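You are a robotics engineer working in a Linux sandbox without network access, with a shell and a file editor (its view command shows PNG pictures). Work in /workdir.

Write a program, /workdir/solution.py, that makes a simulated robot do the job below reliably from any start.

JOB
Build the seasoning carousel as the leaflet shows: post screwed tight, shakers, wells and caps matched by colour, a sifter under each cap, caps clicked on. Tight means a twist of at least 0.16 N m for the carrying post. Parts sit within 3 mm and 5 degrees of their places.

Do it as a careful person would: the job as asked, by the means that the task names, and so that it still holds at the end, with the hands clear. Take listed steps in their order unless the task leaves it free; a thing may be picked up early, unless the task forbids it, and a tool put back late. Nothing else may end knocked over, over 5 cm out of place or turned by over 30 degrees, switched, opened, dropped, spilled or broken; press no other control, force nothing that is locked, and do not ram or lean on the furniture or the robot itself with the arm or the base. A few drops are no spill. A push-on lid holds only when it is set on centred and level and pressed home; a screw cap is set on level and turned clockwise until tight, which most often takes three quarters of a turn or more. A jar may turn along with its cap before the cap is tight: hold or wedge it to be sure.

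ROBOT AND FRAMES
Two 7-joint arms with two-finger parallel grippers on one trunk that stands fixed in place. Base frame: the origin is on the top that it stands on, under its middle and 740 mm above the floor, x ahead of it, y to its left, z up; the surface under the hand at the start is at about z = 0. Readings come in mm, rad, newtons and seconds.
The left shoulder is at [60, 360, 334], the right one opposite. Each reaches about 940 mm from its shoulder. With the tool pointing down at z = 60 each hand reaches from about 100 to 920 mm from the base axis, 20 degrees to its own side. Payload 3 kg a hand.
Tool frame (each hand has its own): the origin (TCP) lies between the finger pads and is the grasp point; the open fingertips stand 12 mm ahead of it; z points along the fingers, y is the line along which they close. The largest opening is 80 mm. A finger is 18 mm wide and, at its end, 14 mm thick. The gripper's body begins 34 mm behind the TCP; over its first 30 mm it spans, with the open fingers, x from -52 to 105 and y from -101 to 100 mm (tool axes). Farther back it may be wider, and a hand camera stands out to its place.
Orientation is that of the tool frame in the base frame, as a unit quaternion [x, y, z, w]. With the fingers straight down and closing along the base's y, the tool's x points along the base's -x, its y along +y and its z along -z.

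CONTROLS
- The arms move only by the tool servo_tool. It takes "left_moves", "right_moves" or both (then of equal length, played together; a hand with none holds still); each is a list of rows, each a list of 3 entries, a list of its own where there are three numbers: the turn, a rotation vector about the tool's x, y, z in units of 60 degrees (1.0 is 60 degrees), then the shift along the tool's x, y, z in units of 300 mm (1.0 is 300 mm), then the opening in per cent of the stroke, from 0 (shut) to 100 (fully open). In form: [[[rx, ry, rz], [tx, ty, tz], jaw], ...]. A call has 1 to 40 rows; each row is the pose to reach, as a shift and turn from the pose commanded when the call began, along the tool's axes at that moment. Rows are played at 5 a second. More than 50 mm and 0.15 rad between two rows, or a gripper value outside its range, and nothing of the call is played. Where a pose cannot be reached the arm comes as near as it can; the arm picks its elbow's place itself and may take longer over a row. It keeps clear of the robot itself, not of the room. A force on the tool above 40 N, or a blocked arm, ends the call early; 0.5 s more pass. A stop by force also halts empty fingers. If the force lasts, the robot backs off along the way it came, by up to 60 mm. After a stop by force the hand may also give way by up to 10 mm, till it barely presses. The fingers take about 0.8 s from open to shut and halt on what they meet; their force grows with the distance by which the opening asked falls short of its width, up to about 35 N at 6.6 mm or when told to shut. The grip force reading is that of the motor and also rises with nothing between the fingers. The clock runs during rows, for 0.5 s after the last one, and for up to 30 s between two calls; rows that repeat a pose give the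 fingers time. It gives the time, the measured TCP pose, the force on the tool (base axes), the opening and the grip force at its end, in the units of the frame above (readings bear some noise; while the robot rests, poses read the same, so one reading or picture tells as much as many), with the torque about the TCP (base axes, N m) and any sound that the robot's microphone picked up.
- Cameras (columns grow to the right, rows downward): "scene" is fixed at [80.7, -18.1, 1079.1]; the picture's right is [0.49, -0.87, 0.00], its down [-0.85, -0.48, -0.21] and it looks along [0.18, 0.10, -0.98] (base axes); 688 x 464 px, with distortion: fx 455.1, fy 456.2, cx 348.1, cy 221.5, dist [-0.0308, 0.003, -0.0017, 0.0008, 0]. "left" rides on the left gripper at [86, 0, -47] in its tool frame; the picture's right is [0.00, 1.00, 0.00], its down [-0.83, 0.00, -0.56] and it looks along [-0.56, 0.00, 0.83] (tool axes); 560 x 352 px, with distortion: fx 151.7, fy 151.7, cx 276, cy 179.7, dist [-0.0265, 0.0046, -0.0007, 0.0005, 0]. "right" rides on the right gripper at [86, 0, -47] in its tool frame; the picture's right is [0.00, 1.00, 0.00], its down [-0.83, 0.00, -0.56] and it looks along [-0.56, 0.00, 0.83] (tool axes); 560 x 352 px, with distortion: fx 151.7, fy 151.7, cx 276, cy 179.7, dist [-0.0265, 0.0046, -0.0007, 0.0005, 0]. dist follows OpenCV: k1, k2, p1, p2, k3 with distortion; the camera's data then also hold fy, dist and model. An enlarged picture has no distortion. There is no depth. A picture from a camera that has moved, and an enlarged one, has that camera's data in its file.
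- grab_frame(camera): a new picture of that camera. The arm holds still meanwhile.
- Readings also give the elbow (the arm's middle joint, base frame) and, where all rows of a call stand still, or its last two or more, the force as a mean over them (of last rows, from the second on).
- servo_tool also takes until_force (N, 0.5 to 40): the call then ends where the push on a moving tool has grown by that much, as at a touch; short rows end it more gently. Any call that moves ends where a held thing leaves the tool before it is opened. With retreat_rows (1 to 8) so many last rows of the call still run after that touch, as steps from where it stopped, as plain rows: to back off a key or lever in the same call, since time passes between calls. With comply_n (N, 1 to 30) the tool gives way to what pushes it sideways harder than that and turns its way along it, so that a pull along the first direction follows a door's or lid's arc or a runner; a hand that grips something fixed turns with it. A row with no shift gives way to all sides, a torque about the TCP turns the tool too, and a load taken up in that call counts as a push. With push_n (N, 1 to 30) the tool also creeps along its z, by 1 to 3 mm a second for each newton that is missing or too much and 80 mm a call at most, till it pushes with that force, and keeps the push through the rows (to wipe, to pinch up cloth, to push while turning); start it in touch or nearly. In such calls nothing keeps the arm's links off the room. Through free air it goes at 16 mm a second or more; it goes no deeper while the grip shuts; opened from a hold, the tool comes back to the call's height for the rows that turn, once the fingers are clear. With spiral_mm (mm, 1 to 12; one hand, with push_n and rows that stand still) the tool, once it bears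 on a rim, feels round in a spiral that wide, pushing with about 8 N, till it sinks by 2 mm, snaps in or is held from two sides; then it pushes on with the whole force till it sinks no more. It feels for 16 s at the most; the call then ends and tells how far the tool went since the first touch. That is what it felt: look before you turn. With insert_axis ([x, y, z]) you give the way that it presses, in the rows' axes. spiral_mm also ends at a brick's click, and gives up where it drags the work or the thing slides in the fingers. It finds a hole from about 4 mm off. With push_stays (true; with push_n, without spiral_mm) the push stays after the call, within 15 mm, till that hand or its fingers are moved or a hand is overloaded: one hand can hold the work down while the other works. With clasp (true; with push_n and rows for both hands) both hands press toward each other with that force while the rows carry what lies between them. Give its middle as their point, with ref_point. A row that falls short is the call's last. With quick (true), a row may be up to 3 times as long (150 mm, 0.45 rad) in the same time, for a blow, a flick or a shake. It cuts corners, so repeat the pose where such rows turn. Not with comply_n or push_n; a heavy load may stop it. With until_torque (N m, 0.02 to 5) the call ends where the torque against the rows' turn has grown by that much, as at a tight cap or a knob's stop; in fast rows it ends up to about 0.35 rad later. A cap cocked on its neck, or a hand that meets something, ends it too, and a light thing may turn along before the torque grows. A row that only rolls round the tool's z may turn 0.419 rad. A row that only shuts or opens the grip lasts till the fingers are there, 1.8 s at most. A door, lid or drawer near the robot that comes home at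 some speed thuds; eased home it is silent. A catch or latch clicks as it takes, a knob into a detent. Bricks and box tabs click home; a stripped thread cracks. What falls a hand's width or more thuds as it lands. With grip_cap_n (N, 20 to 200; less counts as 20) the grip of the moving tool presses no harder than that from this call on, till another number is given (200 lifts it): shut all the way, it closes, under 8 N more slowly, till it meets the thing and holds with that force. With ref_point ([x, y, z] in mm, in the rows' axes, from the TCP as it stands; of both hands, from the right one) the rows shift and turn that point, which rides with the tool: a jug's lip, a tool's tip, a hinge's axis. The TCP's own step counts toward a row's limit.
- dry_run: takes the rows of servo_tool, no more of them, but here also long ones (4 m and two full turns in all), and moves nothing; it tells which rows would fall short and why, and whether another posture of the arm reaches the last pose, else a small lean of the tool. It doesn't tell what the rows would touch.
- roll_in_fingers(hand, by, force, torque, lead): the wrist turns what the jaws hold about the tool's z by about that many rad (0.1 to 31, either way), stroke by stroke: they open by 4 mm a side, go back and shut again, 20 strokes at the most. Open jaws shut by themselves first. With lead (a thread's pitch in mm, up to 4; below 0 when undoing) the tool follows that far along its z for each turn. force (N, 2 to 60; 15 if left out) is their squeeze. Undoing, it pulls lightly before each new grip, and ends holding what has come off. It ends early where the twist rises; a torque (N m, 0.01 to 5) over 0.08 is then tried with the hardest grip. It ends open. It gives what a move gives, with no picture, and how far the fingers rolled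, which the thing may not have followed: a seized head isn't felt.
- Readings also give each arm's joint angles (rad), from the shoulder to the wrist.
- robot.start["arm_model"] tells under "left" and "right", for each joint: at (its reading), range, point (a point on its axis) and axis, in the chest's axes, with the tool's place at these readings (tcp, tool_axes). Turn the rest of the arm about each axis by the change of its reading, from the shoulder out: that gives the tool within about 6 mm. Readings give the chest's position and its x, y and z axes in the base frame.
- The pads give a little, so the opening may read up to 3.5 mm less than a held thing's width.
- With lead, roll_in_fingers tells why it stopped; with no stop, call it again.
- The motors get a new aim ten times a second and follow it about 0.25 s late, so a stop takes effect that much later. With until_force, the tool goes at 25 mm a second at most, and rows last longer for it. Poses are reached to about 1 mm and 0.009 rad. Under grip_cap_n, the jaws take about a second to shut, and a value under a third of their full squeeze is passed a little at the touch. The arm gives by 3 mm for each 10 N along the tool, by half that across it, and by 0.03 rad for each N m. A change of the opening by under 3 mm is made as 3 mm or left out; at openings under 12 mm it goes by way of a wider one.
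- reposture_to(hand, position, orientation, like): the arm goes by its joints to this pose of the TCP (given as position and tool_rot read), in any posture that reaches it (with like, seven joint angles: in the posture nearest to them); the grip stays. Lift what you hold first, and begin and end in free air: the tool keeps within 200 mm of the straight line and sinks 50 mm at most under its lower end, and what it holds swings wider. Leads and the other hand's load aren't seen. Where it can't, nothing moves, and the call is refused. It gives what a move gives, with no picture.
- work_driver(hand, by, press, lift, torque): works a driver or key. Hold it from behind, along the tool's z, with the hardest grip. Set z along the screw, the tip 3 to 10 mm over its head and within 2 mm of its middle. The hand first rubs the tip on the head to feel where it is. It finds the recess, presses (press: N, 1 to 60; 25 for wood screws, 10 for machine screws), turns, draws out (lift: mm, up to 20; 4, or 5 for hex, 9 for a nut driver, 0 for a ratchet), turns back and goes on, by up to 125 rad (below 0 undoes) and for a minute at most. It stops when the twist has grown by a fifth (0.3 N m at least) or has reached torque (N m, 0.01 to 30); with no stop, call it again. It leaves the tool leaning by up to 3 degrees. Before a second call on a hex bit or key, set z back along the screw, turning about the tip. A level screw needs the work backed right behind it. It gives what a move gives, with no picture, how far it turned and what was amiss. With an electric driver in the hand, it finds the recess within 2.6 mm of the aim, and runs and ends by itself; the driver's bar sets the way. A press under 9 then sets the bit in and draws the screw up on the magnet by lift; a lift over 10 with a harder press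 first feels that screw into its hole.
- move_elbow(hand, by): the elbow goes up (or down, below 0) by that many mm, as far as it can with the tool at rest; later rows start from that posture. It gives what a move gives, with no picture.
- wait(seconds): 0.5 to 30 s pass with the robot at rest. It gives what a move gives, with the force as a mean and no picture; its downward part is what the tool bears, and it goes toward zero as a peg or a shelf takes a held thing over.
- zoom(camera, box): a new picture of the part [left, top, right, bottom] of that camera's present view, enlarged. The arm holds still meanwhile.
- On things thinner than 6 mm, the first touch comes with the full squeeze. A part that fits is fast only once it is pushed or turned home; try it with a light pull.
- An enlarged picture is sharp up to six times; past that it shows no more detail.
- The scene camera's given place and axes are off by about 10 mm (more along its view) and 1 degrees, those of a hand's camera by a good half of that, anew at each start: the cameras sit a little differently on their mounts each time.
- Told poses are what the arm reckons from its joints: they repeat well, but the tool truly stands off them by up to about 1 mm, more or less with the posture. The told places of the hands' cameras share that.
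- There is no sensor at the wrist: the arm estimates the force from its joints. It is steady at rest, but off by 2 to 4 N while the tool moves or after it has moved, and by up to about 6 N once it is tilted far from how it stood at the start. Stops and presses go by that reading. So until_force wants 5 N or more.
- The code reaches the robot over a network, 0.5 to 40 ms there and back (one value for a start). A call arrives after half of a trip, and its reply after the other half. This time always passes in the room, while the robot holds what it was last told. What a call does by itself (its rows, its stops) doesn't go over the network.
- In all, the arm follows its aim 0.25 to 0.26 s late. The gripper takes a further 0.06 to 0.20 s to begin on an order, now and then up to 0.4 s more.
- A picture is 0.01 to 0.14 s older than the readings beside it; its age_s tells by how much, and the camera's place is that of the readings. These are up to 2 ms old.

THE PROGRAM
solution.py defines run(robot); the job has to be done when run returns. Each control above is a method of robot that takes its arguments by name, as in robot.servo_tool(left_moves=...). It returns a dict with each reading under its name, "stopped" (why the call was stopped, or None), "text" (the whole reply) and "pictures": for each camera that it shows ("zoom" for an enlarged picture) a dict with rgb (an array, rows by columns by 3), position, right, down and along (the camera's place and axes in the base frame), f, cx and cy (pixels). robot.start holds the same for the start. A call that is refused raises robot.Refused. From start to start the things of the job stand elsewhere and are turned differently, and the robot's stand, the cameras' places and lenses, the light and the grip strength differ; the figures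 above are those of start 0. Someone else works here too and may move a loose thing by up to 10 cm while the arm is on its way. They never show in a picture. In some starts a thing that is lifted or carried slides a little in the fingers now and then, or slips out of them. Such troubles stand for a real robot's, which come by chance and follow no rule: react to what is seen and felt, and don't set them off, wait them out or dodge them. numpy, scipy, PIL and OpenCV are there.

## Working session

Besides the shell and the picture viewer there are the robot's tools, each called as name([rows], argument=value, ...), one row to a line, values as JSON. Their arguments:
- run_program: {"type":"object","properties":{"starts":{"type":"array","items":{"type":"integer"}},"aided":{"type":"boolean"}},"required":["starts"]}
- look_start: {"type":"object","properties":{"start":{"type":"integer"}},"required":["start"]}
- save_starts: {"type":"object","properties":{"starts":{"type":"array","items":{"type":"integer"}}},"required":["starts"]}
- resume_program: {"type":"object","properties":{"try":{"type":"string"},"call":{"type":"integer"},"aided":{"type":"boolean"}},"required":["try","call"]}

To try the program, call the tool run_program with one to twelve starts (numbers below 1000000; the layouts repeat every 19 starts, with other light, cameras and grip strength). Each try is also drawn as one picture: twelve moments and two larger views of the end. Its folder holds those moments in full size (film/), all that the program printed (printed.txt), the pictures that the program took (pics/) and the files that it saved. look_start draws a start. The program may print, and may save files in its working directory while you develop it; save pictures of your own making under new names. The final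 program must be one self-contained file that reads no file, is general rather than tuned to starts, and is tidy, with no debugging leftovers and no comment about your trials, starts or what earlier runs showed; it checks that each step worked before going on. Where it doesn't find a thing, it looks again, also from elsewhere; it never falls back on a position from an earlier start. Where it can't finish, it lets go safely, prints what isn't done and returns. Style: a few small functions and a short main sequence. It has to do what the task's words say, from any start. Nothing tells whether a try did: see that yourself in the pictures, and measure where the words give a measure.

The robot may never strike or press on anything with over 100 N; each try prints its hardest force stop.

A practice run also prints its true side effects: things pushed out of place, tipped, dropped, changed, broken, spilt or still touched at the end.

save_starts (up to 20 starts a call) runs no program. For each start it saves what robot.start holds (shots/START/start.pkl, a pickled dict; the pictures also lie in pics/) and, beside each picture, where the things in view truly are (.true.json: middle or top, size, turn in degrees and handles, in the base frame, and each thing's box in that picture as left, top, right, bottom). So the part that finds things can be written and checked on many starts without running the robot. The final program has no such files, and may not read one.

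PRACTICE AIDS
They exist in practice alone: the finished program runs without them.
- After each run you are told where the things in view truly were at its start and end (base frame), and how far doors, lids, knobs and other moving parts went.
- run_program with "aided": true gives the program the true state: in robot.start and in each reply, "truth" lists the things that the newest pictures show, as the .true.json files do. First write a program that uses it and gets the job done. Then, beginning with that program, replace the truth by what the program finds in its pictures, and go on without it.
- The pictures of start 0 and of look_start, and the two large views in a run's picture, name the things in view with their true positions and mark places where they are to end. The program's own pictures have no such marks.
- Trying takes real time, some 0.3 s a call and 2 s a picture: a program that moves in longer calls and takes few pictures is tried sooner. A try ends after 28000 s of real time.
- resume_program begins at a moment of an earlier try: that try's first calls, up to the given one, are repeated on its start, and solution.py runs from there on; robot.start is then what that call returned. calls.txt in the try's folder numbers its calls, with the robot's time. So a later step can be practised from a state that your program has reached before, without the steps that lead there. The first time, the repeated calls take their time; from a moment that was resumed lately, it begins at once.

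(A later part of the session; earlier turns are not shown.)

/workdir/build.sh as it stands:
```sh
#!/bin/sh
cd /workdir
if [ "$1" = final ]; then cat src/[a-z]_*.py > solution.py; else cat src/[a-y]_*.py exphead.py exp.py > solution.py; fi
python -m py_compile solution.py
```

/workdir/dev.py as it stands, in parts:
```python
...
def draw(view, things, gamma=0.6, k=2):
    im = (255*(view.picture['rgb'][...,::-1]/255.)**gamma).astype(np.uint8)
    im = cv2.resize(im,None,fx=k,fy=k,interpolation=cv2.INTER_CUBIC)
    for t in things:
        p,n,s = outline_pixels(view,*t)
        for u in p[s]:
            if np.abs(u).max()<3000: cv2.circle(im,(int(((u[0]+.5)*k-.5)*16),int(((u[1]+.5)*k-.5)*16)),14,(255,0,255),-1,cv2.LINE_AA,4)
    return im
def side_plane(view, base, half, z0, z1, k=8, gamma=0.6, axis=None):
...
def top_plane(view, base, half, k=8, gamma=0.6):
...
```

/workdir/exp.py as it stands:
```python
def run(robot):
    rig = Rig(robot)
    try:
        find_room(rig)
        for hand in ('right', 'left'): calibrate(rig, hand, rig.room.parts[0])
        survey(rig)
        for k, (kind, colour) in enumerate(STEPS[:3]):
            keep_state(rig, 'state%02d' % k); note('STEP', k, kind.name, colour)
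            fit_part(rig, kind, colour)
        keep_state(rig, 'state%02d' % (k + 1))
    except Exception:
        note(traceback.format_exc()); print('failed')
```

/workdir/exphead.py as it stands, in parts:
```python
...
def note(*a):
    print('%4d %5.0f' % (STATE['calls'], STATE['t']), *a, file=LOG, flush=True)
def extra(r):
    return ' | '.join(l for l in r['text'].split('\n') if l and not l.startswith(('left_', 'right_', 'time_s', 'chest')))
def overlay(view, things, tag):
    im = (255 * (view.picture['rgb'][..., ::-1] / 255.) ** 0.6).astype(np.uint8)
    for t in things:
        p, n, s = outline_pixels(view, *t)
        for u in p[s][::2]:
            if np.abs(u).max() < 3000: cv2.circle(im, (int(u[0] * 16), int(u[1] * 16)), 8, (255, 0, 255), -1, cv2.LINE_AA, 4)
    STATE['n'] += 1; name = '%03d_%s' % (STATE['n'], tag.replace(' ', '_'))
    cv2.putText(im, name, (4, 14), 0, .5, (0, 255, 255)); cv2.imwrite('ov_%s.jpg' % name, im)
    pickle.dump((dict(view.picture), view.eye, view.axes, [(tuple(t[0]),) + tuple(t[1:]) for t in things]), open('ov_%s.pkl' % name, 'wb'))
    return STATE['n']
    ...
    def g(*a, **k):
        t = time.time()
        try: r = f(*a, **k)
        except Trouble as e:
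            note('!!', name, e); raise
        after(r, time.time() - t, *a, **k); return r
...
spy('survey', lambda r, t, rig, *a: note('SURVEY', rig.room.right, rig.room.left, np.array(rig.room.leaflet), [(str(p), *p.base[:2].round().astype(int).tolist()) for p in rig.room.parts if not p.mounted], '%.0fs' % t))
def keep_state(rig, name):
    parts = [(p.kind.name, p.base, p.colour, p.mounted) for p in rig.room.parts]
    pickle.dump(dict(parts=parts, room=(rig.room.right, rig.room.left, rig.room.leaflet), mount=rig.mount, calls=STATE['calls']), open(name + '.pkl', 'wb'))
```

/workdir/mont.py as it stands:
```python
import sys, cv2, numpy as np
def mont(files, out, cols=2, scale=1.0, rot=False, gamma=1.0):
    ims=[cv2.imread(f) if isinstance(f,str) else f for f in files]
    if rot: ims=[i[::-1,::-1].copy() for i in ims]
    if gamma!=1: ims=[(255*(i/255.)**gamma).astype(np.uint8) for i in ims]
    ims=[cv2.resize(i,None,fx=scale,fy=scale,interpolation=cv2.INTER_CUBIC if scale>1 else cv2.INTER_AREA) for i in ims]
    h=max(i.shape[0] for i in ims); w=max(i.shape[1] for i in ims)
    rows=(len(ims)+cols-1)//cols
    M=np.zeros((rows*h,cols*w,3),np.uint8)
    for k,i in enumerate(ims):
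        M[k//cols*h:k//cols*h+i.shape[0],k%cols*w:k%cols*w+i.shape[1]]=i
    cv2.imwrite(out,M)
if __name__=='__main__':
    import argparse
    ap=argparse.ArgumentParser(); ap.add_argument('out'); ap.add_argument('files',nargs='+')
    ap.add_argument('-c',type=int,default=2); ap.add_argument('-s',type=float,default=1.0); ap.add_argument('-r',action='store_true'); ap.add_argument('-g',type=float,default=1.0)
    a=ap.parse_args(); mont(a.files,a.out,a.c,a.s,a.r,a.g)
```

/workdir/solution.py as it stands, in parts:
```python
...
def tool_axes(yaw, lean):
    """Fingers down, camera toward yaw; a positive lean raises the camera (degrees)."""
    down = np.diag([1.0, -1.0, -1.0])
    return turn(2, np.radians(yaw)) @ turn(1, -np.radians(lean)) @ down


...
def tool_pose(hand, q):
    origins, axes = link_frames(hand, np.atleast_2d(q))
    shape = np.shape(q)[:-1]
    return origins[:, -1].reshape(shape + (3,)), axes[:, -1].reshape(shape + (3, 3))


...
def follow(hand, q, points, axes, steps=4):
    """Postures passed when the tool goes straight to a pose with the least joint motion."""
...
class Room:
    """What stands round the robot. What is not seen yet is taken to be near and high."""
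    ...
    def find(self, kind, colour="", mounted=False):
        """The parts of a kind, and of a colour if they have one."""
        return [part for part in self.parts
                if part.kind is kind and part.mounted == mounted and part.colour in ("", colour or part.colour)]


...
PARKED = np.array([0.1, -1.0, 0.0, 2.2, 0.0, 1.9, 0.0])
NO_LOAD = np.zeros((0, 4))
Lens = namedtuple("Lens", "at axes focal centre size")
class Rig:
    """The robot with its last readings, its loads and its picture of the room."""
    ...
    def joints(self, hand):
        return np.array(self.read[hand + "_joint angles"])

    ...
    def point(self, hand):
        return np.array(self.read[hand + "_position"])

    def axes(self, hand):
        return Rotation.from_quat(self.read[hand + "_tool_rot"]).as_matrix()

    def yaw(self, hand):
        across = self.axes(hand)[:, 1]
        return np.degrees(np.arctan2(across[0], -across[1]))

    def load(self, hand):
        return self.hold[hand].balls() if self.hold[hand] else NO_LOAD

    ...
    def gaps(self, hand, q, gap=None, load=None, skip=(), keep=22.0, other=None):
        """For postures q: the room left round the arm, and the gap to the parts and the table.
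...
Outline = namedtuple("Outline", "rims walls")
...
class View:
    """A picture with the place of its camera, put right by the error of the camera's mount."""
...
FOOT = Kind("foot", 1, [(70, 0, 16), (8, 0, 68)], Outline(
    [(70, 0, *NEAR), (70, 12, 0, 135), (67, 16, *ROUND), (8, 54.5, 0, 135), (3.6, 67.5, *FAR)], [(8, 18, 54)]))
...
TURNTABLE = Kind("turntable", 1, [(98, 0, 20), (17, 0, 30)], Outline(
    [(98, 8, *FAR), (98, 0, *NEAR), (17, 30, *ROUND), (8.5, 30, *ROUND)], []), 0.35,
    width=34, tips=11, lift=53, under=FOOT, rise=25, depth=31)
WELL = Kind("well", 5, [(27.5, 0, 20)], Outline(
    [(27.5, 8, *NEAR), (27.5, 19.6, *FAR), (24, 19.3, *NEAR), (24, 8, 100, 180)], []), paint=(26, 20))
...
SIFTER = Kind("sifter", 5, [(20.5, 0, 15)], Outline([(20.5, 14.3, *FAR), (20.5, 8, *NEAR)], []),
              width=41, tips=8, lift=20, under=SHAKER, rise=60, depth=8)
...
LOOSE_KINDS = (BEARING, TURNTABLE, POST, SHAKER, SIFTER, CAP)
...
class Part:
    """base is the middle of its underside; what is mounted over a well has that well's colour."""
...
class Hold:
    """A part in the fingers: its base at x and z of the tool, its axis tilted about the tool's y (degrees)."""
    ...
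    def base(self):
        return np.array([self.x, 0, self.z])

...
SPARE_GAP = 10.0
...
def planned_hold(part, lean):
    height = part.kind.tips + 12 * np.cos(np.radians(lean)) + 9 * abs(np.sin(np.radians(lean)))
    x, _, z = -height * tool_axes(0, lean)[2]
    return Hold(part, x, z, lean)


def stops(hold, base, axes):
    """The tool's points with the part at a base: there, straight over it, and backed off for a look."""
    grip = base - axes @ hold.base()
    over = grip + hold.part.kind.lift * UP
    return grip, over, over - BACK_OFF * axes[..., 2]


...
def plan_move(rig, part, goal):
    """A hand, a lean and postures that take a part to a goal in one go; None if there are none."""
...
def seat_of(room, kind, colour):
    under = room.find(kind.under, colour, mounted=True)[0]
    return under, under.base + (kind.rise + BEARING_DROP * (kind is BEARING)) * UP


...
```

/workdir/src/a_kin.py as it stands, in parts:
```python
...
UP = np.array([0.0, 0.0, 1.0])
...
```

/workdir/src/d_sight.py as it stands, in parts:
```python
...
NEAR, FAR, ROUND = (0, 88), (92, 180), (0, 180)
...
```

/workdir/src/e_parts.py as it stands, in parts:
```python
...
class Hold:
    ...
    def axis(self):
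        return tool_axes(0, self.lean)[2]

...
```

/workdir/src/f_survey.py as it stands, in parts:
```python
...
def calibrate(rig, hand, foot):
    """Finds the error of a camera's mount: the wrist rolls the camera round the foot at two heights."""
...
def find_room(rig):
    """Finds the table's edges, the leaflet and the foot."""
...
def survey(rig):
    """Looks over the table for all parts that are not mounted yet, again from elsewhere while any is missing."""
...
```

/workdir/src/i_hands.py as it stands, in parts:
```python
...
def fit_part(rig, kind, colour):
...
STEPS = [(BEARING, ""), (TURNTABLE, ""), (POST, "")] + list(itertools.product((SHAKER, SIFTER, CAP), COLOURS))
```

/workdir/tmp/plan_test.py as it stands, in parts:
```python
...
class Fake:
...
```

```bash
cd /workdir && python - <<'E'
s=open('exphead.py').read()
s=s.replace("'ov_%s.jpg'","'ov/%s.jpg'").replace("'ov_%s.pkl'","'ov/%s.pkl'").replace("t=0.0); \n","t=0.0); os.makedirs('ov', exist_ok=True)\n")
open('exphead.py','w').write(s)
E
sed -n 1,6p exphead.py; ./build.sh; tail -5 runs/014_start1/calls.txt; cat runs/014_start1/log.txt | head -20
```

```text
import pickle, time, traceback, os
np.set_printoptions(precision=2, suppress=True, linewidth=200)
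LOG = open('log.txt', 'w'); STATE = dict(calls=0, n=0, t=0.0); os.makedirs('ov', exist_ok=True)
def note(*a):
102 137.1 s zoom
103 153.6 s reposture_to
104 155.3 s reposture_to
105 156.3 s wait
106 156.3 s zoom
  46    62 CAL right [-3.16  5.23 -0.09] [-0.3   0.3   0.09] [ 299.68 -210.24    0.  ]
  86   117 CAL left [-3.15  4.96 13.73] [ 0.26 -0.09 -0.02] [ 300.64 -208.86    0.  ]
 102   137 SURVEY -808.0 416.0 [ 521.01 -399.63   78.  ] [('turntable', 380, -425), ('yellow cap', 181, -324), ('red cap', 212, -417), ('bearing', 301, -638), ('blue cap', 158, -568), ('black cap', 132, -644), ('sifter', 299, -86), ('sifter', 176, -31), ('sifter', 151, 190), ('sifter', 132, 64), ('sifter', 285, 152), ('green cap', 113, -462), ('black shaker', 285, 82), ('red shaker', 401, -73), ('blue shaker', 407, 31), ('green shaker', 327, 9), ('post', 372, -635), ('yellow shaker', 358, 238)] 23s
 102   137 STEP 0 bearing 
 102   137 PLAN bearing [ 301. -638.    0.] -> [ 300.64 -208.86   23.  ] ('right', 30, np.float64(1.8)) 4.8s
 106   156 Traceback (most recent call last):
  File "solution.py", line 1334, in run
    fit_part(rig, kind, colour)
    ~~~~~~~~^^^^^^^^^^^^^^^^^^^
  File "solution.py", line 1258, in fit_part
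    mount(rig, part, colour, move)
    ~~~~~^^^^^^^^^^^^^^^^^^^^^^^^^
  File "solution.py", line 1209, in mount
    pick(rig, part, move)
    ~~~~^^^^^^^^^^^^^^^^^
  File "solution.py", line 1142, in pick
    look_at(rig, hand, part)
    ~~~~~~~^^^^^^^^^^^^^^^^^
  File "solution.py", line 935, in look_at
    return locate(view, part)
```

run_program(starts=[1])

```text
start 1: the program ran to its end; ended at 235 s after 165 calls; force stops 0; side effects: none; picture: runs/015_start1/film.png
truly, at the start (base frame, mm): thrust bearing middle [301.0, -636.0, 5.0], turned -70.0 degrees; turntable middle [380.0, -425.0, 15.0], turned -70.0 degrees; salt shaker middle [406.0, 31.0, 34.0], turned -76.0 degrees; sifter middle [300.0, -86.0, 8.0], turned -66.0 degrees; sugar shaker middle [361.0, 238.0, 34.0], turned -125.0 degrees; sifter middle [178.0, -30.0, 8.0], turned -106.0 degrees; chilli shaker middle [402.0, -73.0, 34.0], turned -110.0 degrees; sifter middle [133.0, 64.0, 8.0], turned -81.0 degrees; pepper shaker middle [286.0, 82.0, 34.0], turned -97.0 degrees; sifter middle [287.0, 151.0, 8.0], turned -94.0 degrees; cumin shaker middle [328.0, 8.0, 34.0], turned -117.0 degrees; sifter middle [152.0, 190.0, 8.0], turned -68.0 degrees; carrying post middle [372.0, -633.0, 54.0], turned -79.0 degrees; shaker cap middle [157.0, -567.0, 11.0], turned -90.0 degrees; shaker cap middle [181.0, -323.0, 11.0], turned -111.0 degrees; shaker cap middle [211.0, -417.0, 11.0], turned -114.0 degrees
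truly, at the end (base frame, mm): thrust bearing middle [300.0, -210.0, 21.0], turned 20.0 degrees; turntable middle [380.0, -425.0, 15.0], turned -70.0 degrees; salt shaker middle [406.0, 31.0, 34.0], turned -76.0 degrees; sifter middle [421.0, 151.0, 8.0], turned -51.0 degrees; sugar shaker middle [361.0, 238.0, 34.0], turned -125.0 degrees; sifter middle [178.0, -30.0, 8.0], turned -106.0 degrees; chilli shaker middle [402.0, -73.0, 34.0], turned -110.0 degrees; sifter middle [133.0, 64.0, 8.0], turned -81.0 degrees; pepper shaker middle [286.0, 82.0, 34.0], turned -97.0 degrees; sifter middle [287.0, 151.0, 8.0], turned -94.0 degrees; cumin shaker middle [328.0, 8.0, 34.0], turned -117.0 degrees; sifter middle [152.0, 190.0, 8.0], turned -68.0 degrees; carrying post middle [372.0, -633.0, 54.0], turned -79.0 degrees; shaker cap middle [157.0, -567.0, 11.0], turned -90.0 degrees; shaker cap middle [181.0, -323.0, 11.0], turned -111.0 degrees; shaker cap middle [211.0, -417.0, 11.0], turned -114.0 degrees
failed
```

```bash
cd /workdir && cat runs/015_start1/log.txt | cut -c1-330; ls runs/015_start1/ov; python -c "
from mont import mont
import glob
mont(sorted(glob.glob('runs/015_start1/ov/*.jpg')),'tmp/m.png',3,1)"
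```

```text
  46    62 CAL right [-3.2   5.11 -0.03] [-0.28  0.25  0.17] [ 299.81 -210.38    0.  ]
  87   118 CAL left [-2.56  4.5  13.58] [ 0.37  0.06 -0.05] [ 300.68 -208.87    0.  ]
 103   138 SURVEY -808.0 416.0 [ 520.15 -399.8    77.83] [('turntable', 380, -425), ('yellow cap', 181, -324), ('red cap', 212, -417), ('bearing', 301, -637), ('blue cap', 158, -568), ('black cap', 132, -644), ('sifter', 299, -86), ('sifter', 176, -31), ('sifter', 151, 190), ('sifter', 285, 152), ('green cap', 114, -462), ('sift
 103   138 STEP 0 bearing 
 103   138 PLAN bearing [ 301. -637.    0.] -> [ 300.68 -208.87   23.  ] ('right', 30, np.float64(1.8)) 4.6s
 107   158   locate bearing [ 300.51 -636.7     0.04] moved [-0.49  0.3   0.04] q 0.87 #1
 108   159     servo_tool right {} [ 300.5 -636.8   78. ] F [-0.2  0.3  0.9] T [-0.18 -0.13  0.05] w 62.0 right joints allow a turn about the tool's z of: [1.571, -4.014] | head pan, tilt: [-0.319, 1.119]
 110   160   locate bearing [ 300.62 -636.7     0.06] moved [0.11 0.01 0.06] q 0.97 #2
 111   161     servo_tool right {} [ 300.3 -637.    78.3] F [-0.8  0.5  0.7] T [-0.11  0.02  0.21] w 62.0 right joints allow a turn about the tool's z of: [1.571, -4.014] | head pan, tilt: [-0.319, 1.119]
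 112   164     servo_tool right {'until_force': 9.0} [ 300.1 -635.9   16.2] F [-1.   0.2 -0.8] T [-0.01 -0.02  0.12] w 62.0 right joints allow a turn about the tool's z of: [1.745, -3.84] | head pan, tilt: [-0.319, 1.119]
 113   166     servo_tool right {} [ 300.4 -636.1   16.2] F [-1.5  0.7 -2.2] T [ 0.06 -0.26  0.11] w 51.2 right joints allow a turn about the tool's z of: [1.745, -3.84] | head pan, tilt: [-0.319, 1.119]
 114   168     servo_tool right {} [ 300.3 -636.6   78.4] F [-2.   0.6 -4.6] T [ 0.05 -0.29 -0.17] w 51.2 right joints allow a turn about the tool's z of: [1.571, -4.014] | head pan, tilt: [-0.319, 1.119]
 115   169     servo_tool right {} [ 273.9 -663.3  143.2] F [ 0.4  0.4 -2.5] T [ 0.01 -0.03 -0.02] w 51.2 right joints allow a turn about the tool's z of: [1.396, -5.585] | head pan, tilt: [-0.319, 1.119]
 118   172   locate foot [ 300.18 -210.25    0.01] moved [-0.5  -1.38  0.01] q 0.40 #3
 120   173   hold bearing dx,dz,dlean [-0.11 -0.3   0.92] w 51.2 q 0.88 #4
 121   175     servo_tool right {} [ 300.3 -209.9  100.8] F [ 0.2 -1.  -0.4] T [ 0.06 -0.01  0.12] w 51.2 right joints allow a turn about the tool's z of: [1.571, -4.014] | head pan, tilt: [-0.319, 1.119]
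 122   176     servo_tool right {'until_force': 7.0} [ 299.9 -210.2   84.7] F [-1.1 -0.5 -2.5] T [0.1  0.02 0.14] w 51.2 right joints allow a turn about the tool's z of: [1.571, -4.014] | head pan, tilt: [-0.319, 1.119]
 123   177     servo_tool right {} [ 300.8 -210.6   82.3] F [-0.6 -0.9 -1.4] T [0.05 0.06 0.11] w 51.2 right joints allow a turn about the tool's z of: [1.571, -4.014] | head pan, tilt: [-0.319, 1.119]
 124   182     servo_tool right {'until_force': 7.0} [ 299.7 -209.9   39.3] F [ 0.3 -1.5 -1.1] T [0.06 0.06 0.25] w 51.2 right joints allow a turn about the tool's z of: [1.745, -3.84] | head pan, tilt: [-0.319, 1.119]
 124   182   lower short 0.1 [ 299.7 -209.9   39.3]
 125   183     servo_tool right {} [ 299.8 -210.    39.1] F [ 0.4  0.1 -0.7] T [-0.06  0.11  0.14] w 62.0 right joints allow a turn about the tool's z of: [1.745, -3.84] | head pan, tilt: [-0.319, 1.119]
 126   186     servo_tool right {} [ 299.3 -210.2  101.5] F [-0.5 -1.7 -4.2] T [ 0.22  0.13 -0.14] w 62.0 right joints allow a turn about the tool's z of: [1.571, -4.014] | head pan, tilt: [-0.319, 1.119]
 127   187     servo_tool right {} [ 327. -237.  165.] F [-0.3 -1.4 -1.8] T [ 0.21  0.06 -0.1 ] w 79.9 right joints allow a turn about the tool's z of: [1.571, -5.411] | head pan, tilt: [-0.319, 1.119]
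 129   188   locate bearing [ 299.94 -210.42   16.11] moved [-0.23 -0.17  0.11] q 0.89 #5
 129   188 STEP 1 turntable 
 129   188 PLAN sifter [299. -86.   0.] -> [420. 152.   0.] ('left', 0, np.float64(0.8)) 0.9s
 137   200   locate sifter [300.6  -84.47  -0.05] moved [ 1.6   1.53 -0.05] q 0.87 #6
 138   201     servo_tool left {} [301.  -84.4  39.5] F [-0.3  1.8  0.2] T [-0.05 -0.08 -0.07] w 51.2 left joints allow a turn about the tool's z of: [1.396, -5.76] | head pan, tilt: [-0.319, 1.119]
 140   202   locate sifter [300.66 -84.49   0.15] moved [ 0.07 -0.02  0.15] q 0.89 #7
 141   203     servo_tool left {} [301.  -84.2  39.8] F [-0.4  1.7  0.1] T [-0.03 -0.09 -0.07] w 51.2 left joints allow a turn about the tool's z of: [1.396, -5.76] | head pan, tilt: [-0.319, 1.119]
 142   204     servo_tool left {'until_force': 9.0} [300.6 -84.9  19.8] F [ 0.7 -0.3  1.4] T [ 0.07  0.02 -0.14] w 51.2 left joints allow a turn about the tool's z of: [1.396, -5.76] | head pan, tilt: [-0.319, 1.119]
 143   206     servo_tool left {} [300.5 -84.7  19.6] F [ 0.8 -0.3  1.4] T [ 0.08  0.03 -0.13] w 39.3 left joints allow a turn about the tool's z of: [1.396, -5.76] | head pan, tilt: [-0.319, 1.119]
 144   207     servo_tool left {} [300.8 -84.   40.3] F [-0.3  0.2  0.5] T [ 0.08 -0.05 -0.06] w 39.3 left joints allow a turn about the tool's z of: [1.396, -5.76] | head pan, tilt: [-0.319, 1.119]
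 145   208     servo_tool left {} [300.3 -84.4 115.3] F [-0.1  0.5  1.3] T [ 0.06  0.06 -0.33] w 39.3 left joints allow a turn about the tool's z of: [1.396, -5.76] | head pan, tilt: [-0.319, 1.119]
 148   211   hold sifter dx,dz,dlean [-3.04  2.19  7.  ] w 39.3 q 0.39 #8
 149   212     servo_tool left {} [419.7 152.2  41.8] F [0.7 1.3 1.7] T [-0.11  0.09 -0.16] w 39.3 left joints allow a turn about the tool's z of: [1.222, -6.283] | head pan, tilt: [-0.319, 1.119]
 150   213     servo_tool left {'until_force': 7.0} [420.2 151.7  35.7] F [-0.5  0.8  0.6] T [ 0.03 -0.16 -0.18] w 39.3 left joints allow a turn about the tool's z of: [1.222, -6.283] | head pan, tilt: [-0.319, 1.119]
 151   214     servo_tool left {} [420.2 151.6  33.3] F [-0.8  0.1  1.3] T [-0.09 -0.12 -0.23] w 39.3 left joints allow a turn about the tool's z of: [1.222, -6.283] | head pan, tilt: [-0.319, 1.119]
 152   216     servo_tool left {'until_force': 7.0} [421.3 151.3  20.8] F [-0.6 -0.1  1.1] T [-0.14 -0.11 -0.22] w 39.3 left joints allow a turn about the tool's z of: [1.396, -6.283] | head pan, tilt: [-0.319, 1.119] | stopped in row 8 (left hand): the force on the tool changed by as much as was asked; the commanded pose now li
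 152   216   lower short -1.6 [421.3 151.3  20.8]
 153   218     servo_tool left {} [420.2 151.4  21. ] F [0.1 0.2 1.2] T [-0.14 -0.06 -0.19] w 51.5 left joints allow a turn about the tool's z of: [1.396, -6.283] | head pan, tilt: [-0.319, 1.119]
 154   219     servo_tool left {} [421.3 151.4  41. ] F [-1.1  0.5  0.5] T [-0.09 -0.31 -0.02] w 51.5 left joints allow a turn about the tool's z of: [1.222, -6.283] | head pan, tilt: [-0.319, 1.119]
 155   220     servo_tool left {} [413.8 156.7 114.9] F [-0.8  1.9  0.3] T [-0.09 -0.15 -0.12] w 79.9 left joints allow a turn about the tool's z of: [0.349, -5.411] | head pan, tilt: [-0.319, 1.119]
 157   221   locate sifter [421.17 152.35  -0.06] moved [ 1.17  0.35 -0.06] q 0.97 #9
 157   221 PLAN turntable [ 380. -425.    0.] -> [ 300.18 -210.25   25.  ] ('right', 0, np.float64(2.4)) 1.4s
 165   235   locate turntable [ 379.73 -425.     -0.06] moved [-0.27 -0.   -0.06] q 0.76 #10
 165   235 Traceback (most recent call last):
  File "solution.py", line 1334, in run
    fit_part(rig, kind, colour)
    ~~~~~~~~^^^^^^^^^^^^^^^^^^^
  File "solution.py", line 1258, in fit_part
    mount(rig, part, colour, move)
    ~~~~~^^^^^^^^^^^^^^^^^^^^^^^^^
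  File "solution.py", line 1209, in mount
    pick(rig, part, move)
    ~~~~^^^^^^^^^^^^^^^^^
  File "solution.py", line 1143, in pick
    axes, _, over, _ = way_in(rig, hand, hold, part.base)
                       ~~~~~~^^^^^^^^^^^^^^^^^^^^^^^^^^^^
  File "solution.py", line 1128, in way_in
    raise Trouble(f"no clear way in for the {hold.part}")
<run_path>.Trouble: no clear way in for the turntable

001_bearing.jpg
001_bearing.pkl
002_bearing.jpg
002_bearing.pkl
003_foot.jpg
003_foot.pkl
004_hold_bearing.jpg
004_hold_bearing.pkl
005_bearing.jpg
005_bearing.pkl
006_sifter.jpg
006_sifter.pkl
007_sifter.jpg
007_sifter.pkl
008_hold_sifter.jpg
008_hold_sifter.pkl
009_sifter.jpg
009_sifter.pkl
010_turntable.jpg
010_turntable.pkl
```

View /workdir/tmp/m.png

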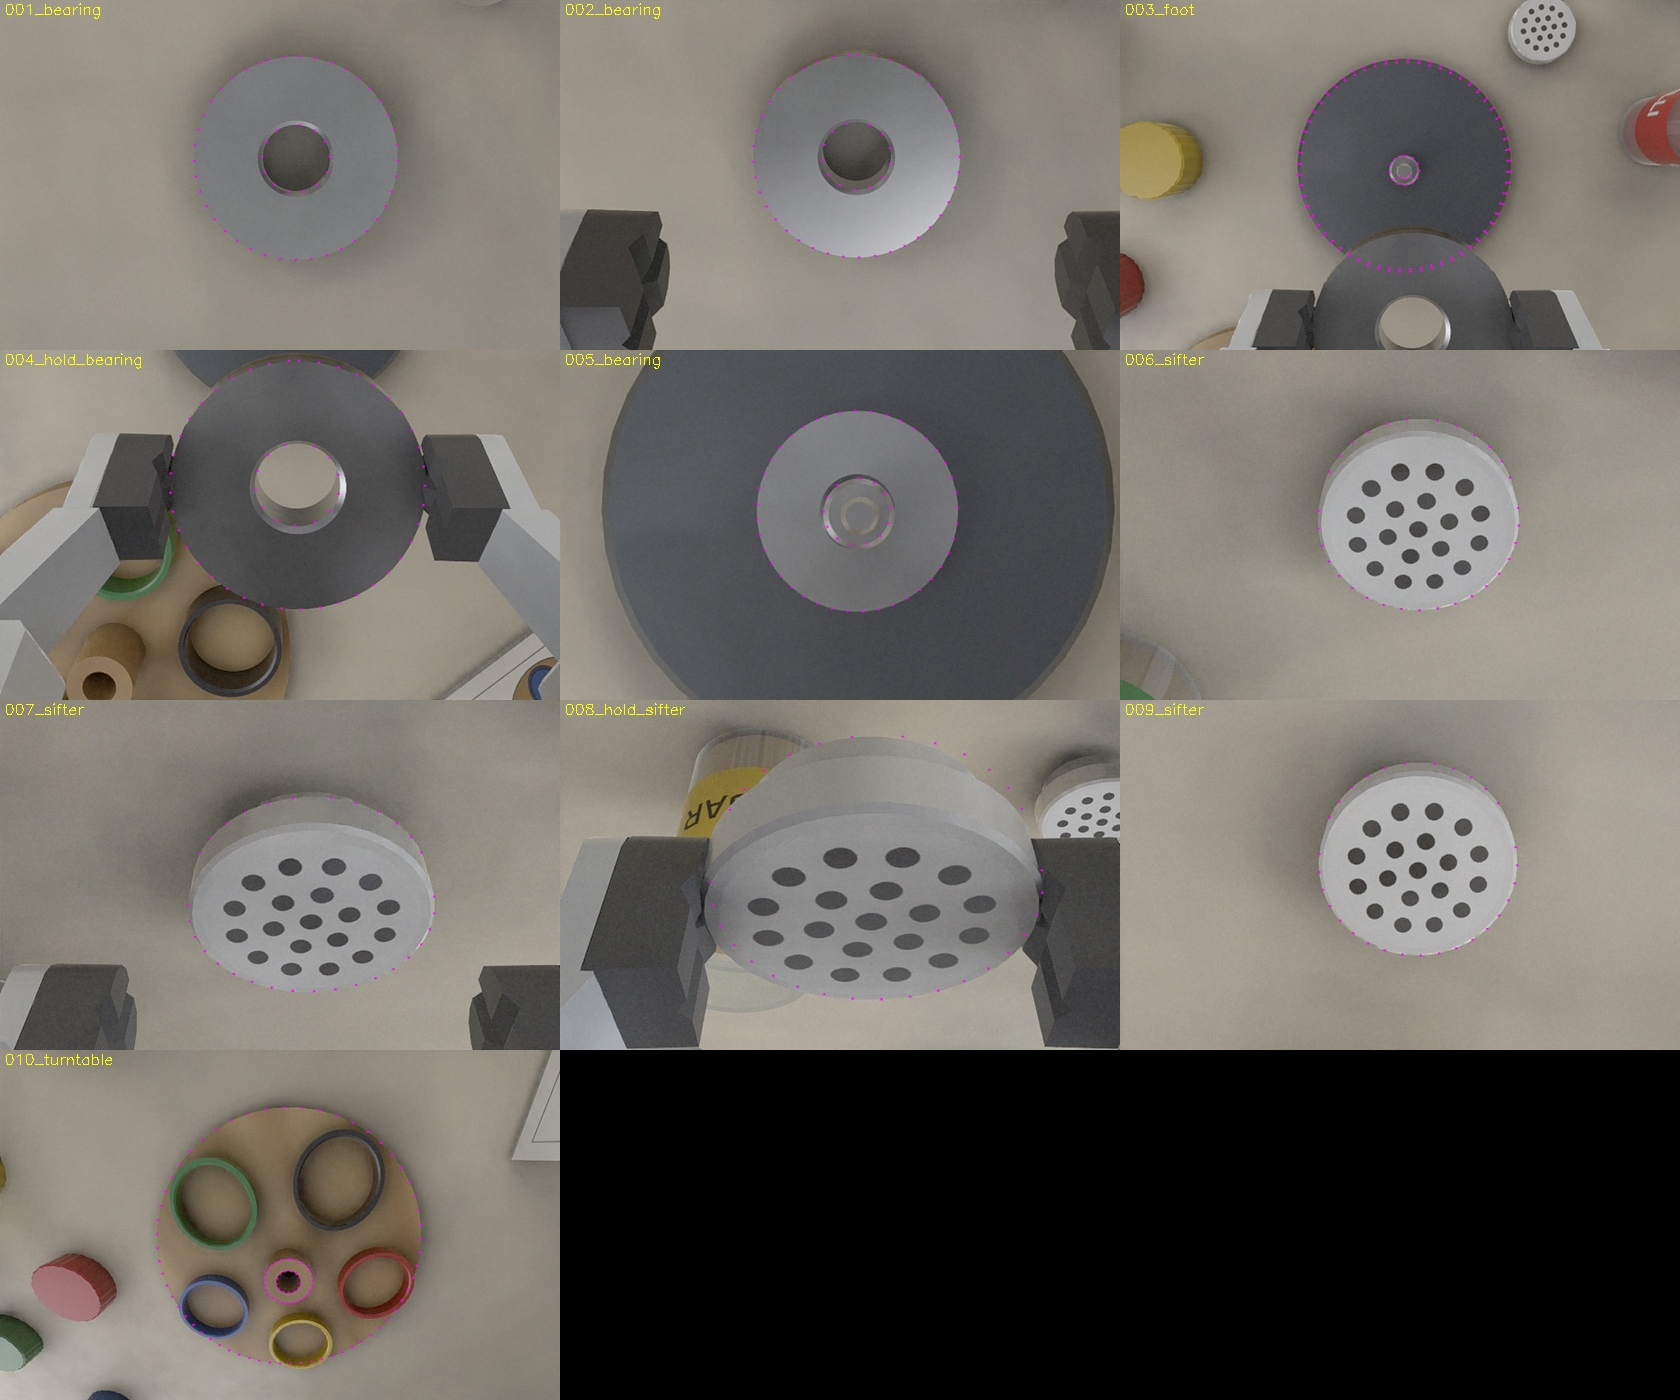

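```bash
cd /workdir && cat tmp/plan_test.py; cat dev.py | head -40; cat mont.py
```

```text
exec(open('dev.py').read())
class Fake:
    Refused=Exception
    def __init__(s,n): s.start=pickle.load(open(f'shots/{n}/start.pkl','rb'))
KN={'thrust bearing':BEARING,'carrying post':POST,'shaker cap':CAP,'sifter':SIFTER,'turntable':TURNTABLE}
def layout(n):
    parts={}; other={}
    for f in glob.glob(f'shots/{n}/pics/*.true.json'):
        d=json.load(open(f)); d=d if isinstance(d,list) else d.get('things',d)
        for t in d:
            c=t.get('centre') or t.get('middle')
            k=KN.get(t['name'],SHAKER if t['name'].endswith('shaker') else None)
            if k: parts[tuple(c)]=Part(k,np.array([*c[:2],0.]))
            else: other[t['name']]=t
    return list(parts.values()),other
if __name__=='__main__':
    for n in range(19):
        p,o=layout(n); print(n,len(p),{k:(v.get('centre'),v.get('yaw')) for k,v in o.items() if 'foot' in k or 'leaf' in k})
import pickle, glob, json, sys, time
for f in sorted(glob.glob('/workdir/src/[a-z]_*.py')):
    exec(compile(open(f).read(), f, 'exec'))
from mont import mont
np.set_printoptions(precision=2, suppress=True, linewidth=200)
def draw(view, things, gamma=0.6, k=2):
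    im = (255*(view.picture['rgb'][...,::-1]/255.)**gamma).astype(np.uint8)
    im = cv2.resize(im,None,fx=k,fy=k,interpolation=cv2.INTER_CUBIC)
    for t in things:
        p,n,s = outline_pixels(view,*t)
        for u in p[s]:
            if np.abs(u).max()<3000: cv2.circle(im,(int(((u[0]+.5)*k-.5)*16),int(((u[1]+.5)*k-.5)*16)),14,(255,0,255),-1,cv2.LINE_AA,4)
    return im
def side_plane(view, base, half, z0, z1, k=8, gamma=0.6, axis=None):
    axis = UP if axis is None else axis
    e = view.eye - base; e = e - (e @ axis) * axis; e /= norm(e); b = np.cross(axis, e)
    u, z = np.meshgrid(np.arange(-half, half, 1 / k), np.arange(z1, z0, -1 / k))
    px = view.pixels(base + u[..., None] * b + z[..., None] * axis).astype(np.float32)
    im = cv2.remap(view.picture['rgb'][..., ::-1].copy(), px, None, cv2.INTER_CUBIC)
    im = (255 * (im / 255.) ** gamma).astype(np.uint8)
    for zz in range(int(z0), int(z1) + 1):
        y = int(round((z1 - zz) * k)); n = 14 if zz % 5 == 0 else 5
        for x in (0, int(half * k)): cv2.line(im, (x, y), (x + n, y), (0, 255, 255), 1)
        if zz % 10 == 0: cv2.putText(im, str(zz), (16, y + 4), 0, .4, (0, 255, 255))
    for uu in range(-int(half), int(half) + 1):
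        x = int(round((uu + half) * k)); cv2.line(im, (x, 0), (x, 14 if uu % 5 == 0 else 5), (0, 255, 255), 1)
        if uu % 10 == 0: cv2.putText(im, str(uu), (x - 8, 28), 0, .4, (0, 255, 255))
    return im
def top_plane(view, base, half, k=8, gamma=0.6):
    u, w = np.meshgrid(np.arange(-half, half, 1 / k), np.arange(half, -half, -1 / k))
    px = view.pixels(base + np.stack([u, w, 0 * u], -1)).astype(np.float32)
    im = cv2.remap(view.picture['rgb'][..., ::-1].copy(), px, None, cv2.INTER_CUBIC)
    im = (255 * (im / 255.) ** gamma).astype(np.uint8)
    for uu in range(-int(half), int(half) + 1):
        x = int(round((uu + half) * k)); y = int(half * k); n = 8 if uu % 5 == 0 else 3
        cv2.line(im, (x, y - n), (x, y), (0, 255, 255), 1); cv2.line(im, (y - n, x), (y, x), (0, 255, 255), 1)
        if uu % 10 == 0: cv2.putText(im, str(uu), (x - 8, y - 12), 0, .4, (0, 255, 255))
    return im
def grid_(c, half, step):
    g = np.arange(-half, half + .1, step); return c + np.stack(np.meshgrid(g, g, [0]), -1).reshape(-1, 3)
import sys, cv2, numpy as np
def mont(files, out, cols=2, scale=1.0, rot=False, gamma=1.0):
    ims=[cv2.imread(f) if isinstance(f,str) else f for f in files]
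    if rot: ims=[i[::-1,::-1].copy() for i in ims]
    if gamma!=1: ims=[(255*(i/255.)**gamma).astype(np.uint8) for i in ims]
    ims=[cv2.resize(i,None,fx=scale,fy=scale,interpolation=cv2.INTER_CUBIC if scale>1 else cv2.INTER_AREA) for i in ims]
    h=max(i.shape[0] for i in ims); w=max(i.shape[1] for i in ims)
    rows=(len(ims)+cols-1)//cols
    M=np.zeros((rows*h,cols*w,3),np.uint8)
    for k,i in enumerate(ims):
        M[k//cols*h:k//cols*h+i.shape[0],k%cols*w:k%cols*w+i.shape[1]]=i
    cv2.imwrite(out,M)
if __name__=='__main__':
    import argparse
    ap=argparse.ArgumentParser(); ap.add_argument('out'); ap.add_argument('files',nargs='+')
    ap.add_argument('-c',type=int,default=2); ap.add_argument('-s',type=float,default=1.0); ap.add_argument('-r',action='store_true'); ap.add_argument('-g',type=float,default=1.0)
    a=ap.parse_args(); mont(a.files,a.out,a.c,a.s,a.r,a.g)
```

```bash
cd /workdir && python - <<'E'
s=open('exphead.py').read()
i=s.index('def keep_state')
s=s[:i]+'''KINDS = {k.name: k for k in (FOOT, WELL) + LOOSE_KINDS}
def flat(p): return (p.kind.name, p.base, p.colour, p.mounted)
def unflat(t): return Part(KINDS[t[0]], *t[1:])
def keep_state(rig, name):
    pickle.dump(dict(parts=[flat(p) for p in rig.room.parts], room=(rig.room.right, rig.room.left, rig.room.leaflet), mount=rig.mount, calls=STATE['calls'],
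                     lens={h: tuple(l) for h, l in rig.lens.items()}, jaw=rig.jaw, hold={h: o and (flat(o.part), o.x, o.z, o.lean) for h, o in rig.hold.items()},
                     read={k: v for k, v in rig.read.items() if k not in ('pictures', 'arm_model')}), open(name + '.pkl', 'wb'))
def restore(robot, s):
    rig = Rig.__new__(Rig); rig.robot = robot; rig.read = dict(s['read']); rig.room = Room(); rig.random = np.random.default_rng(1)
    rig.room.right, rig.room.left, rig.room.leaflet = s['room']; rig.room.clutter = 0.0; rig.room.parts = [unflat(t) for t in s['parts']]
    rig.mount, rig.jaw, rig.lens = s['mount'], s['jaw'], {h: Lens(*l) for h, l in s['lens'].items()}
    rig.hold = {h: o and Hold(unflat(o[0]), *o[1:]) for h, o in s['hold'].items()}; STATE['calls'] = s['calls']
    return rig
'''
s=s.replace("""if l and not l.startswith(('left_', 'right_', 'time_s', 'chest')))""","""if l and not l.startswith(('left_', 'right_', 'time_s', 'chest', 'head pan')) and 'joints allow a turn' not in l)""")
open('exphead.py','w').write(s)
open('build.sh','w').write('''#!/bin/sh
cd /workdir
if [ "$1" = final ]; then cat src/[a-z]_*.py > solution.py
else
  cat src/[a-y]_*.py exphead.py > solution.py
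  if [ -n "$1" ]; then python -c "
import base64,pickle
b=open('$1','rb').read(); print('import base64; RESUME = pickle.loads(base64.b64decode(%r))' % base64.b64encode(b))" >> solution.py
  python -c "import pickle; print('resume at call', pickle.load(open('$1','rb'))['calls'])"
  else echo "RESUME = None" >> solution.py; fi
  cat exp.py >> solution.py
fi
python -m py_compile solution.py
''')
E
cat >> dev.py <<'E'
def load_state(f):
    h = open('/workdir/exphead.py').read(); g = globals(); g.setdefault('STATE', {})
    exec(h[h.index('KINDS = {'):], g)
    return restore(None, pickle.load(open(f, 'rb')))
def load_view(f):
    pic, eye, axes, things = pickle.load(open(f, 'rb'))
    v = View(pic, np.zeros(6)); v.eye, v.axes = eye, axes
    return v, [(Outline(*t[0]),) + tuple(t[1:]) for t in things]
E
cat > tmp/t1.py <<'E'
exec(open('tmp/plan_test.py').read().split("if __name__")[0])
s=pickle.load(open('runs/015_start1/state01.pkl','rb'))
KINDS = {k.name: k for k in (FOOT, WELL) + LOOSE_KINDS}
rig=Rig(Fake(1)); rig.room.right, rig.room.left, rig.room.leaflet = s['room']; rig.room.clutter=0
rig.room.parts=[Part(KINDS[t[0]],*t[1:]) for t in s['parts']]
p=[p for p in rig.room.parts if p.kind is SIFTER and abs(p.base[0]-299)<5][0]; p.base=np.array([421,152,0.])
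def put(hand,q):
    pt,ax=tool_pose(hand,q); rig.read[hand+'_joint angles']=q; rig.read[hand+'_position']=pt; rig.read[hand+'_tool_rot']=Rotation.from_matrix(ax).as_quat()
put('left',PARKED); put('right',PARKED)
part=rig.room.find(TURNTABLE)[0]
for it in range(3):
    m=plan_move(rig,part,seat_of(rig.room,TURNTABLE,'')[1]); print(m)
    put('right',m.pick); hold=planned_hold(part,0); hand='right'
    axes = tool_axes(rig.yaw(hand), hold.lean)
    grip, over, back = stops(hold, part.base, axes)
    above = follow(hand, rig.joints(hand)[None], over, axes, 4)
    q = np.concatenate([above, follow(hand, above[:, -1], grip, axes, 3)], 1)
    print(rig.yaw(hand), rig.gaps(hand, q.reshape(-1, 7), hold.part.kind.width + SPARE_GAP, NO_LOAD, (hold.part,), 14.0, PARKED))
E
python tmp/t1.py; grep -n "" runs/015_start1/calls.txt | tail -8
```

```text
Move(cost=np.float64(2.4083989624961006), hand='right', lean=0, pick=array([-1.02, -0.45,  0.99,  2.91,  0.7 ,  0.6 , -0.42]), place=array([-0.55, -1.64,  1.38,  2.94,  1.4 ,  1.68, -1.14]))
165.00823188009656 (array([34.79, 32.94, 29.53, 19.25, 25.65, 46.22, 43.9 ]), array([113.33, 103.96,  97.26,  94.89,  89.87,  77.07,  57.99]))
Move(cost=np.float64(2.282551572562087), hand='right', lean=0, pick=array([-1.02, -0.45,  0.99,  2.91,  0.7 ,  0.6 , -0.42]), place=array([-0.55, -1.64,  1.38,  2.94,  1.4 ,  1.68, -2.05]))
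165.00823188009656 (array([34.79, 32.94, 29.53, 19.25, 25.65, 46.22, 43.9 ]), array([113.33, 103.96,  97.26,  94.89,  89.87,  77.07,  57.99]))
Move(cost=np.float64(2.2377617478107803), hand='right', lean=0, pick=array([-1.11, -0.52,  1.11,  2.9 ,  0.81,  0.66,  0.03]), place=array([-0.55, -1.64,  1.38,  2.94,  1.4 ,  1.68, -1.14]))
135.01005836097428 (array([40.79, 39.77, 37.6 , 32.61, 48.41, 46.  , 17.56]), array([137.14, 129.39, 123.98, 112.1 ,  94.11,  76.01,  58.  ]))
158:158 224.9 s reposture_to
159:159 226.7 s reposture_to
160:160 228.6 s reposture_to
161:161 230.4 s reposture_to
162:162 232.1 s reposture_to
163:163 233.8 s reposture_to
164:164 234.9 s wait
165:165 234.9 s zoom
```

```bash
cd /workdir && cat > exp.py <<'E'
def run(robot):
    rig = restore(robot, RESUME) if RESUME else Rig(robot)
    try:
        if not RESUME:
            find_room(rig)
            for hand in ('right', 'left'): calibrate(rig, hand, rig.room.parts[0])
            survey(rig)
        for k, (kind, colour) in enumerate(STEPS[:4]):
            if rig.room.find(kind, colour, mounted=True): continue
            keep_state(rig, 'state%02d' % k); note('STEP', k, kind.name, colour)
            fit_part(rig, kind, colour)
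        keep_state(rig, 'state%02d' % (k + 1))
    except Exception:
        note(traceback.format_exc()[-700:]); print('failed'); keep_state(rig, 'failed')
E
cat > tmp/t2.py <<'E'
exec(open('dev.py').read())
ims=[]
for f in ['006_sifter','007_sifter','009_sifter']:
    v,t=load_view(f'runs/015_start1/ov/{f}.pkl')
    ims.append(top_plane(v,t[0][1]+15*UP,24,10))
v,t=load_view(f'runs/015_start1/ov/008_hold_sifter.pkl')
base=np.array([420,152,95.]); print(t, v.eye)
mont(ims,'tmp/m.png',3)
E
python tmp/t2.py
```

```text
[(Outline(rims=[(20.5, 14.3, 92, 180), (20.5, 8, 0, 88)], walls=[]), array([417.8 , 153.7 ,  93.31]), array([ 0.1 , -0.08,  0.99]))] [481.06 109.55 154.1 ]
```

View /workdir/tmp/m.png

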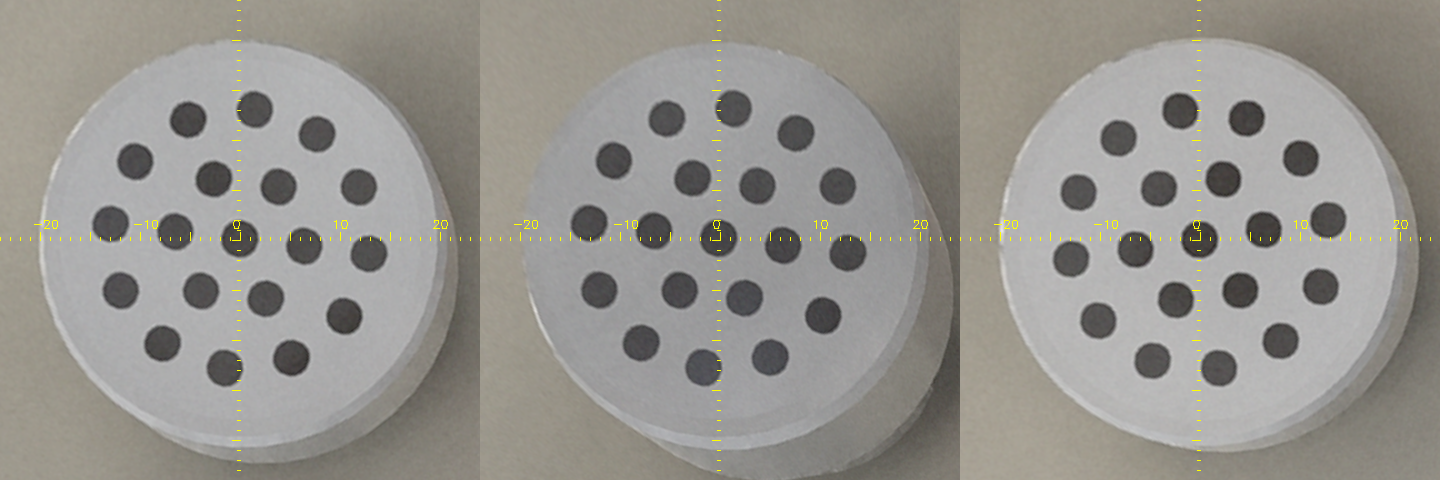

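```bash
cd /workdir && cat > tmp/t2.py <<'E'
exec(open('dev.py').read())
v,t=load_view(f'runs/015_start1/ov/008_hold_sifter.pkl')
# undo the fitted hold: recover tool pose from the camera
s=pickle.load(open('runs/015_start1/state01.pkl','rb'))
st=pickle.load(open('shots/1/start.pkl','rb'))
class F: start=st
rig=Rig(F); L=rig.lens['left']
told=np.array([v.picture[n] for n in ('right','down','along')])
axes=told.T@L.axes; point=v.picture['position']-axes@L.at
h=planned_hold(Part(SIFTER,np.zeros(3)),0); base=point+axes@h.base(); print(base)
O=Outline([(20.5,14,*ROUND),(19.5,15,*ROUND),(1.75,15,*ROUND),(20.5,8,*NEAR),(16.5,0,*NEAR)],[])
a=draw(v,[(O,base,axes@h.axis())],k=2)
b=side_plane(v,base,25,-5,20,k=20)
mont([a,b],'tmp/m.png',1)
E
python tmp/t2.py
```

```text
[421.48 153.39  95.28]
```

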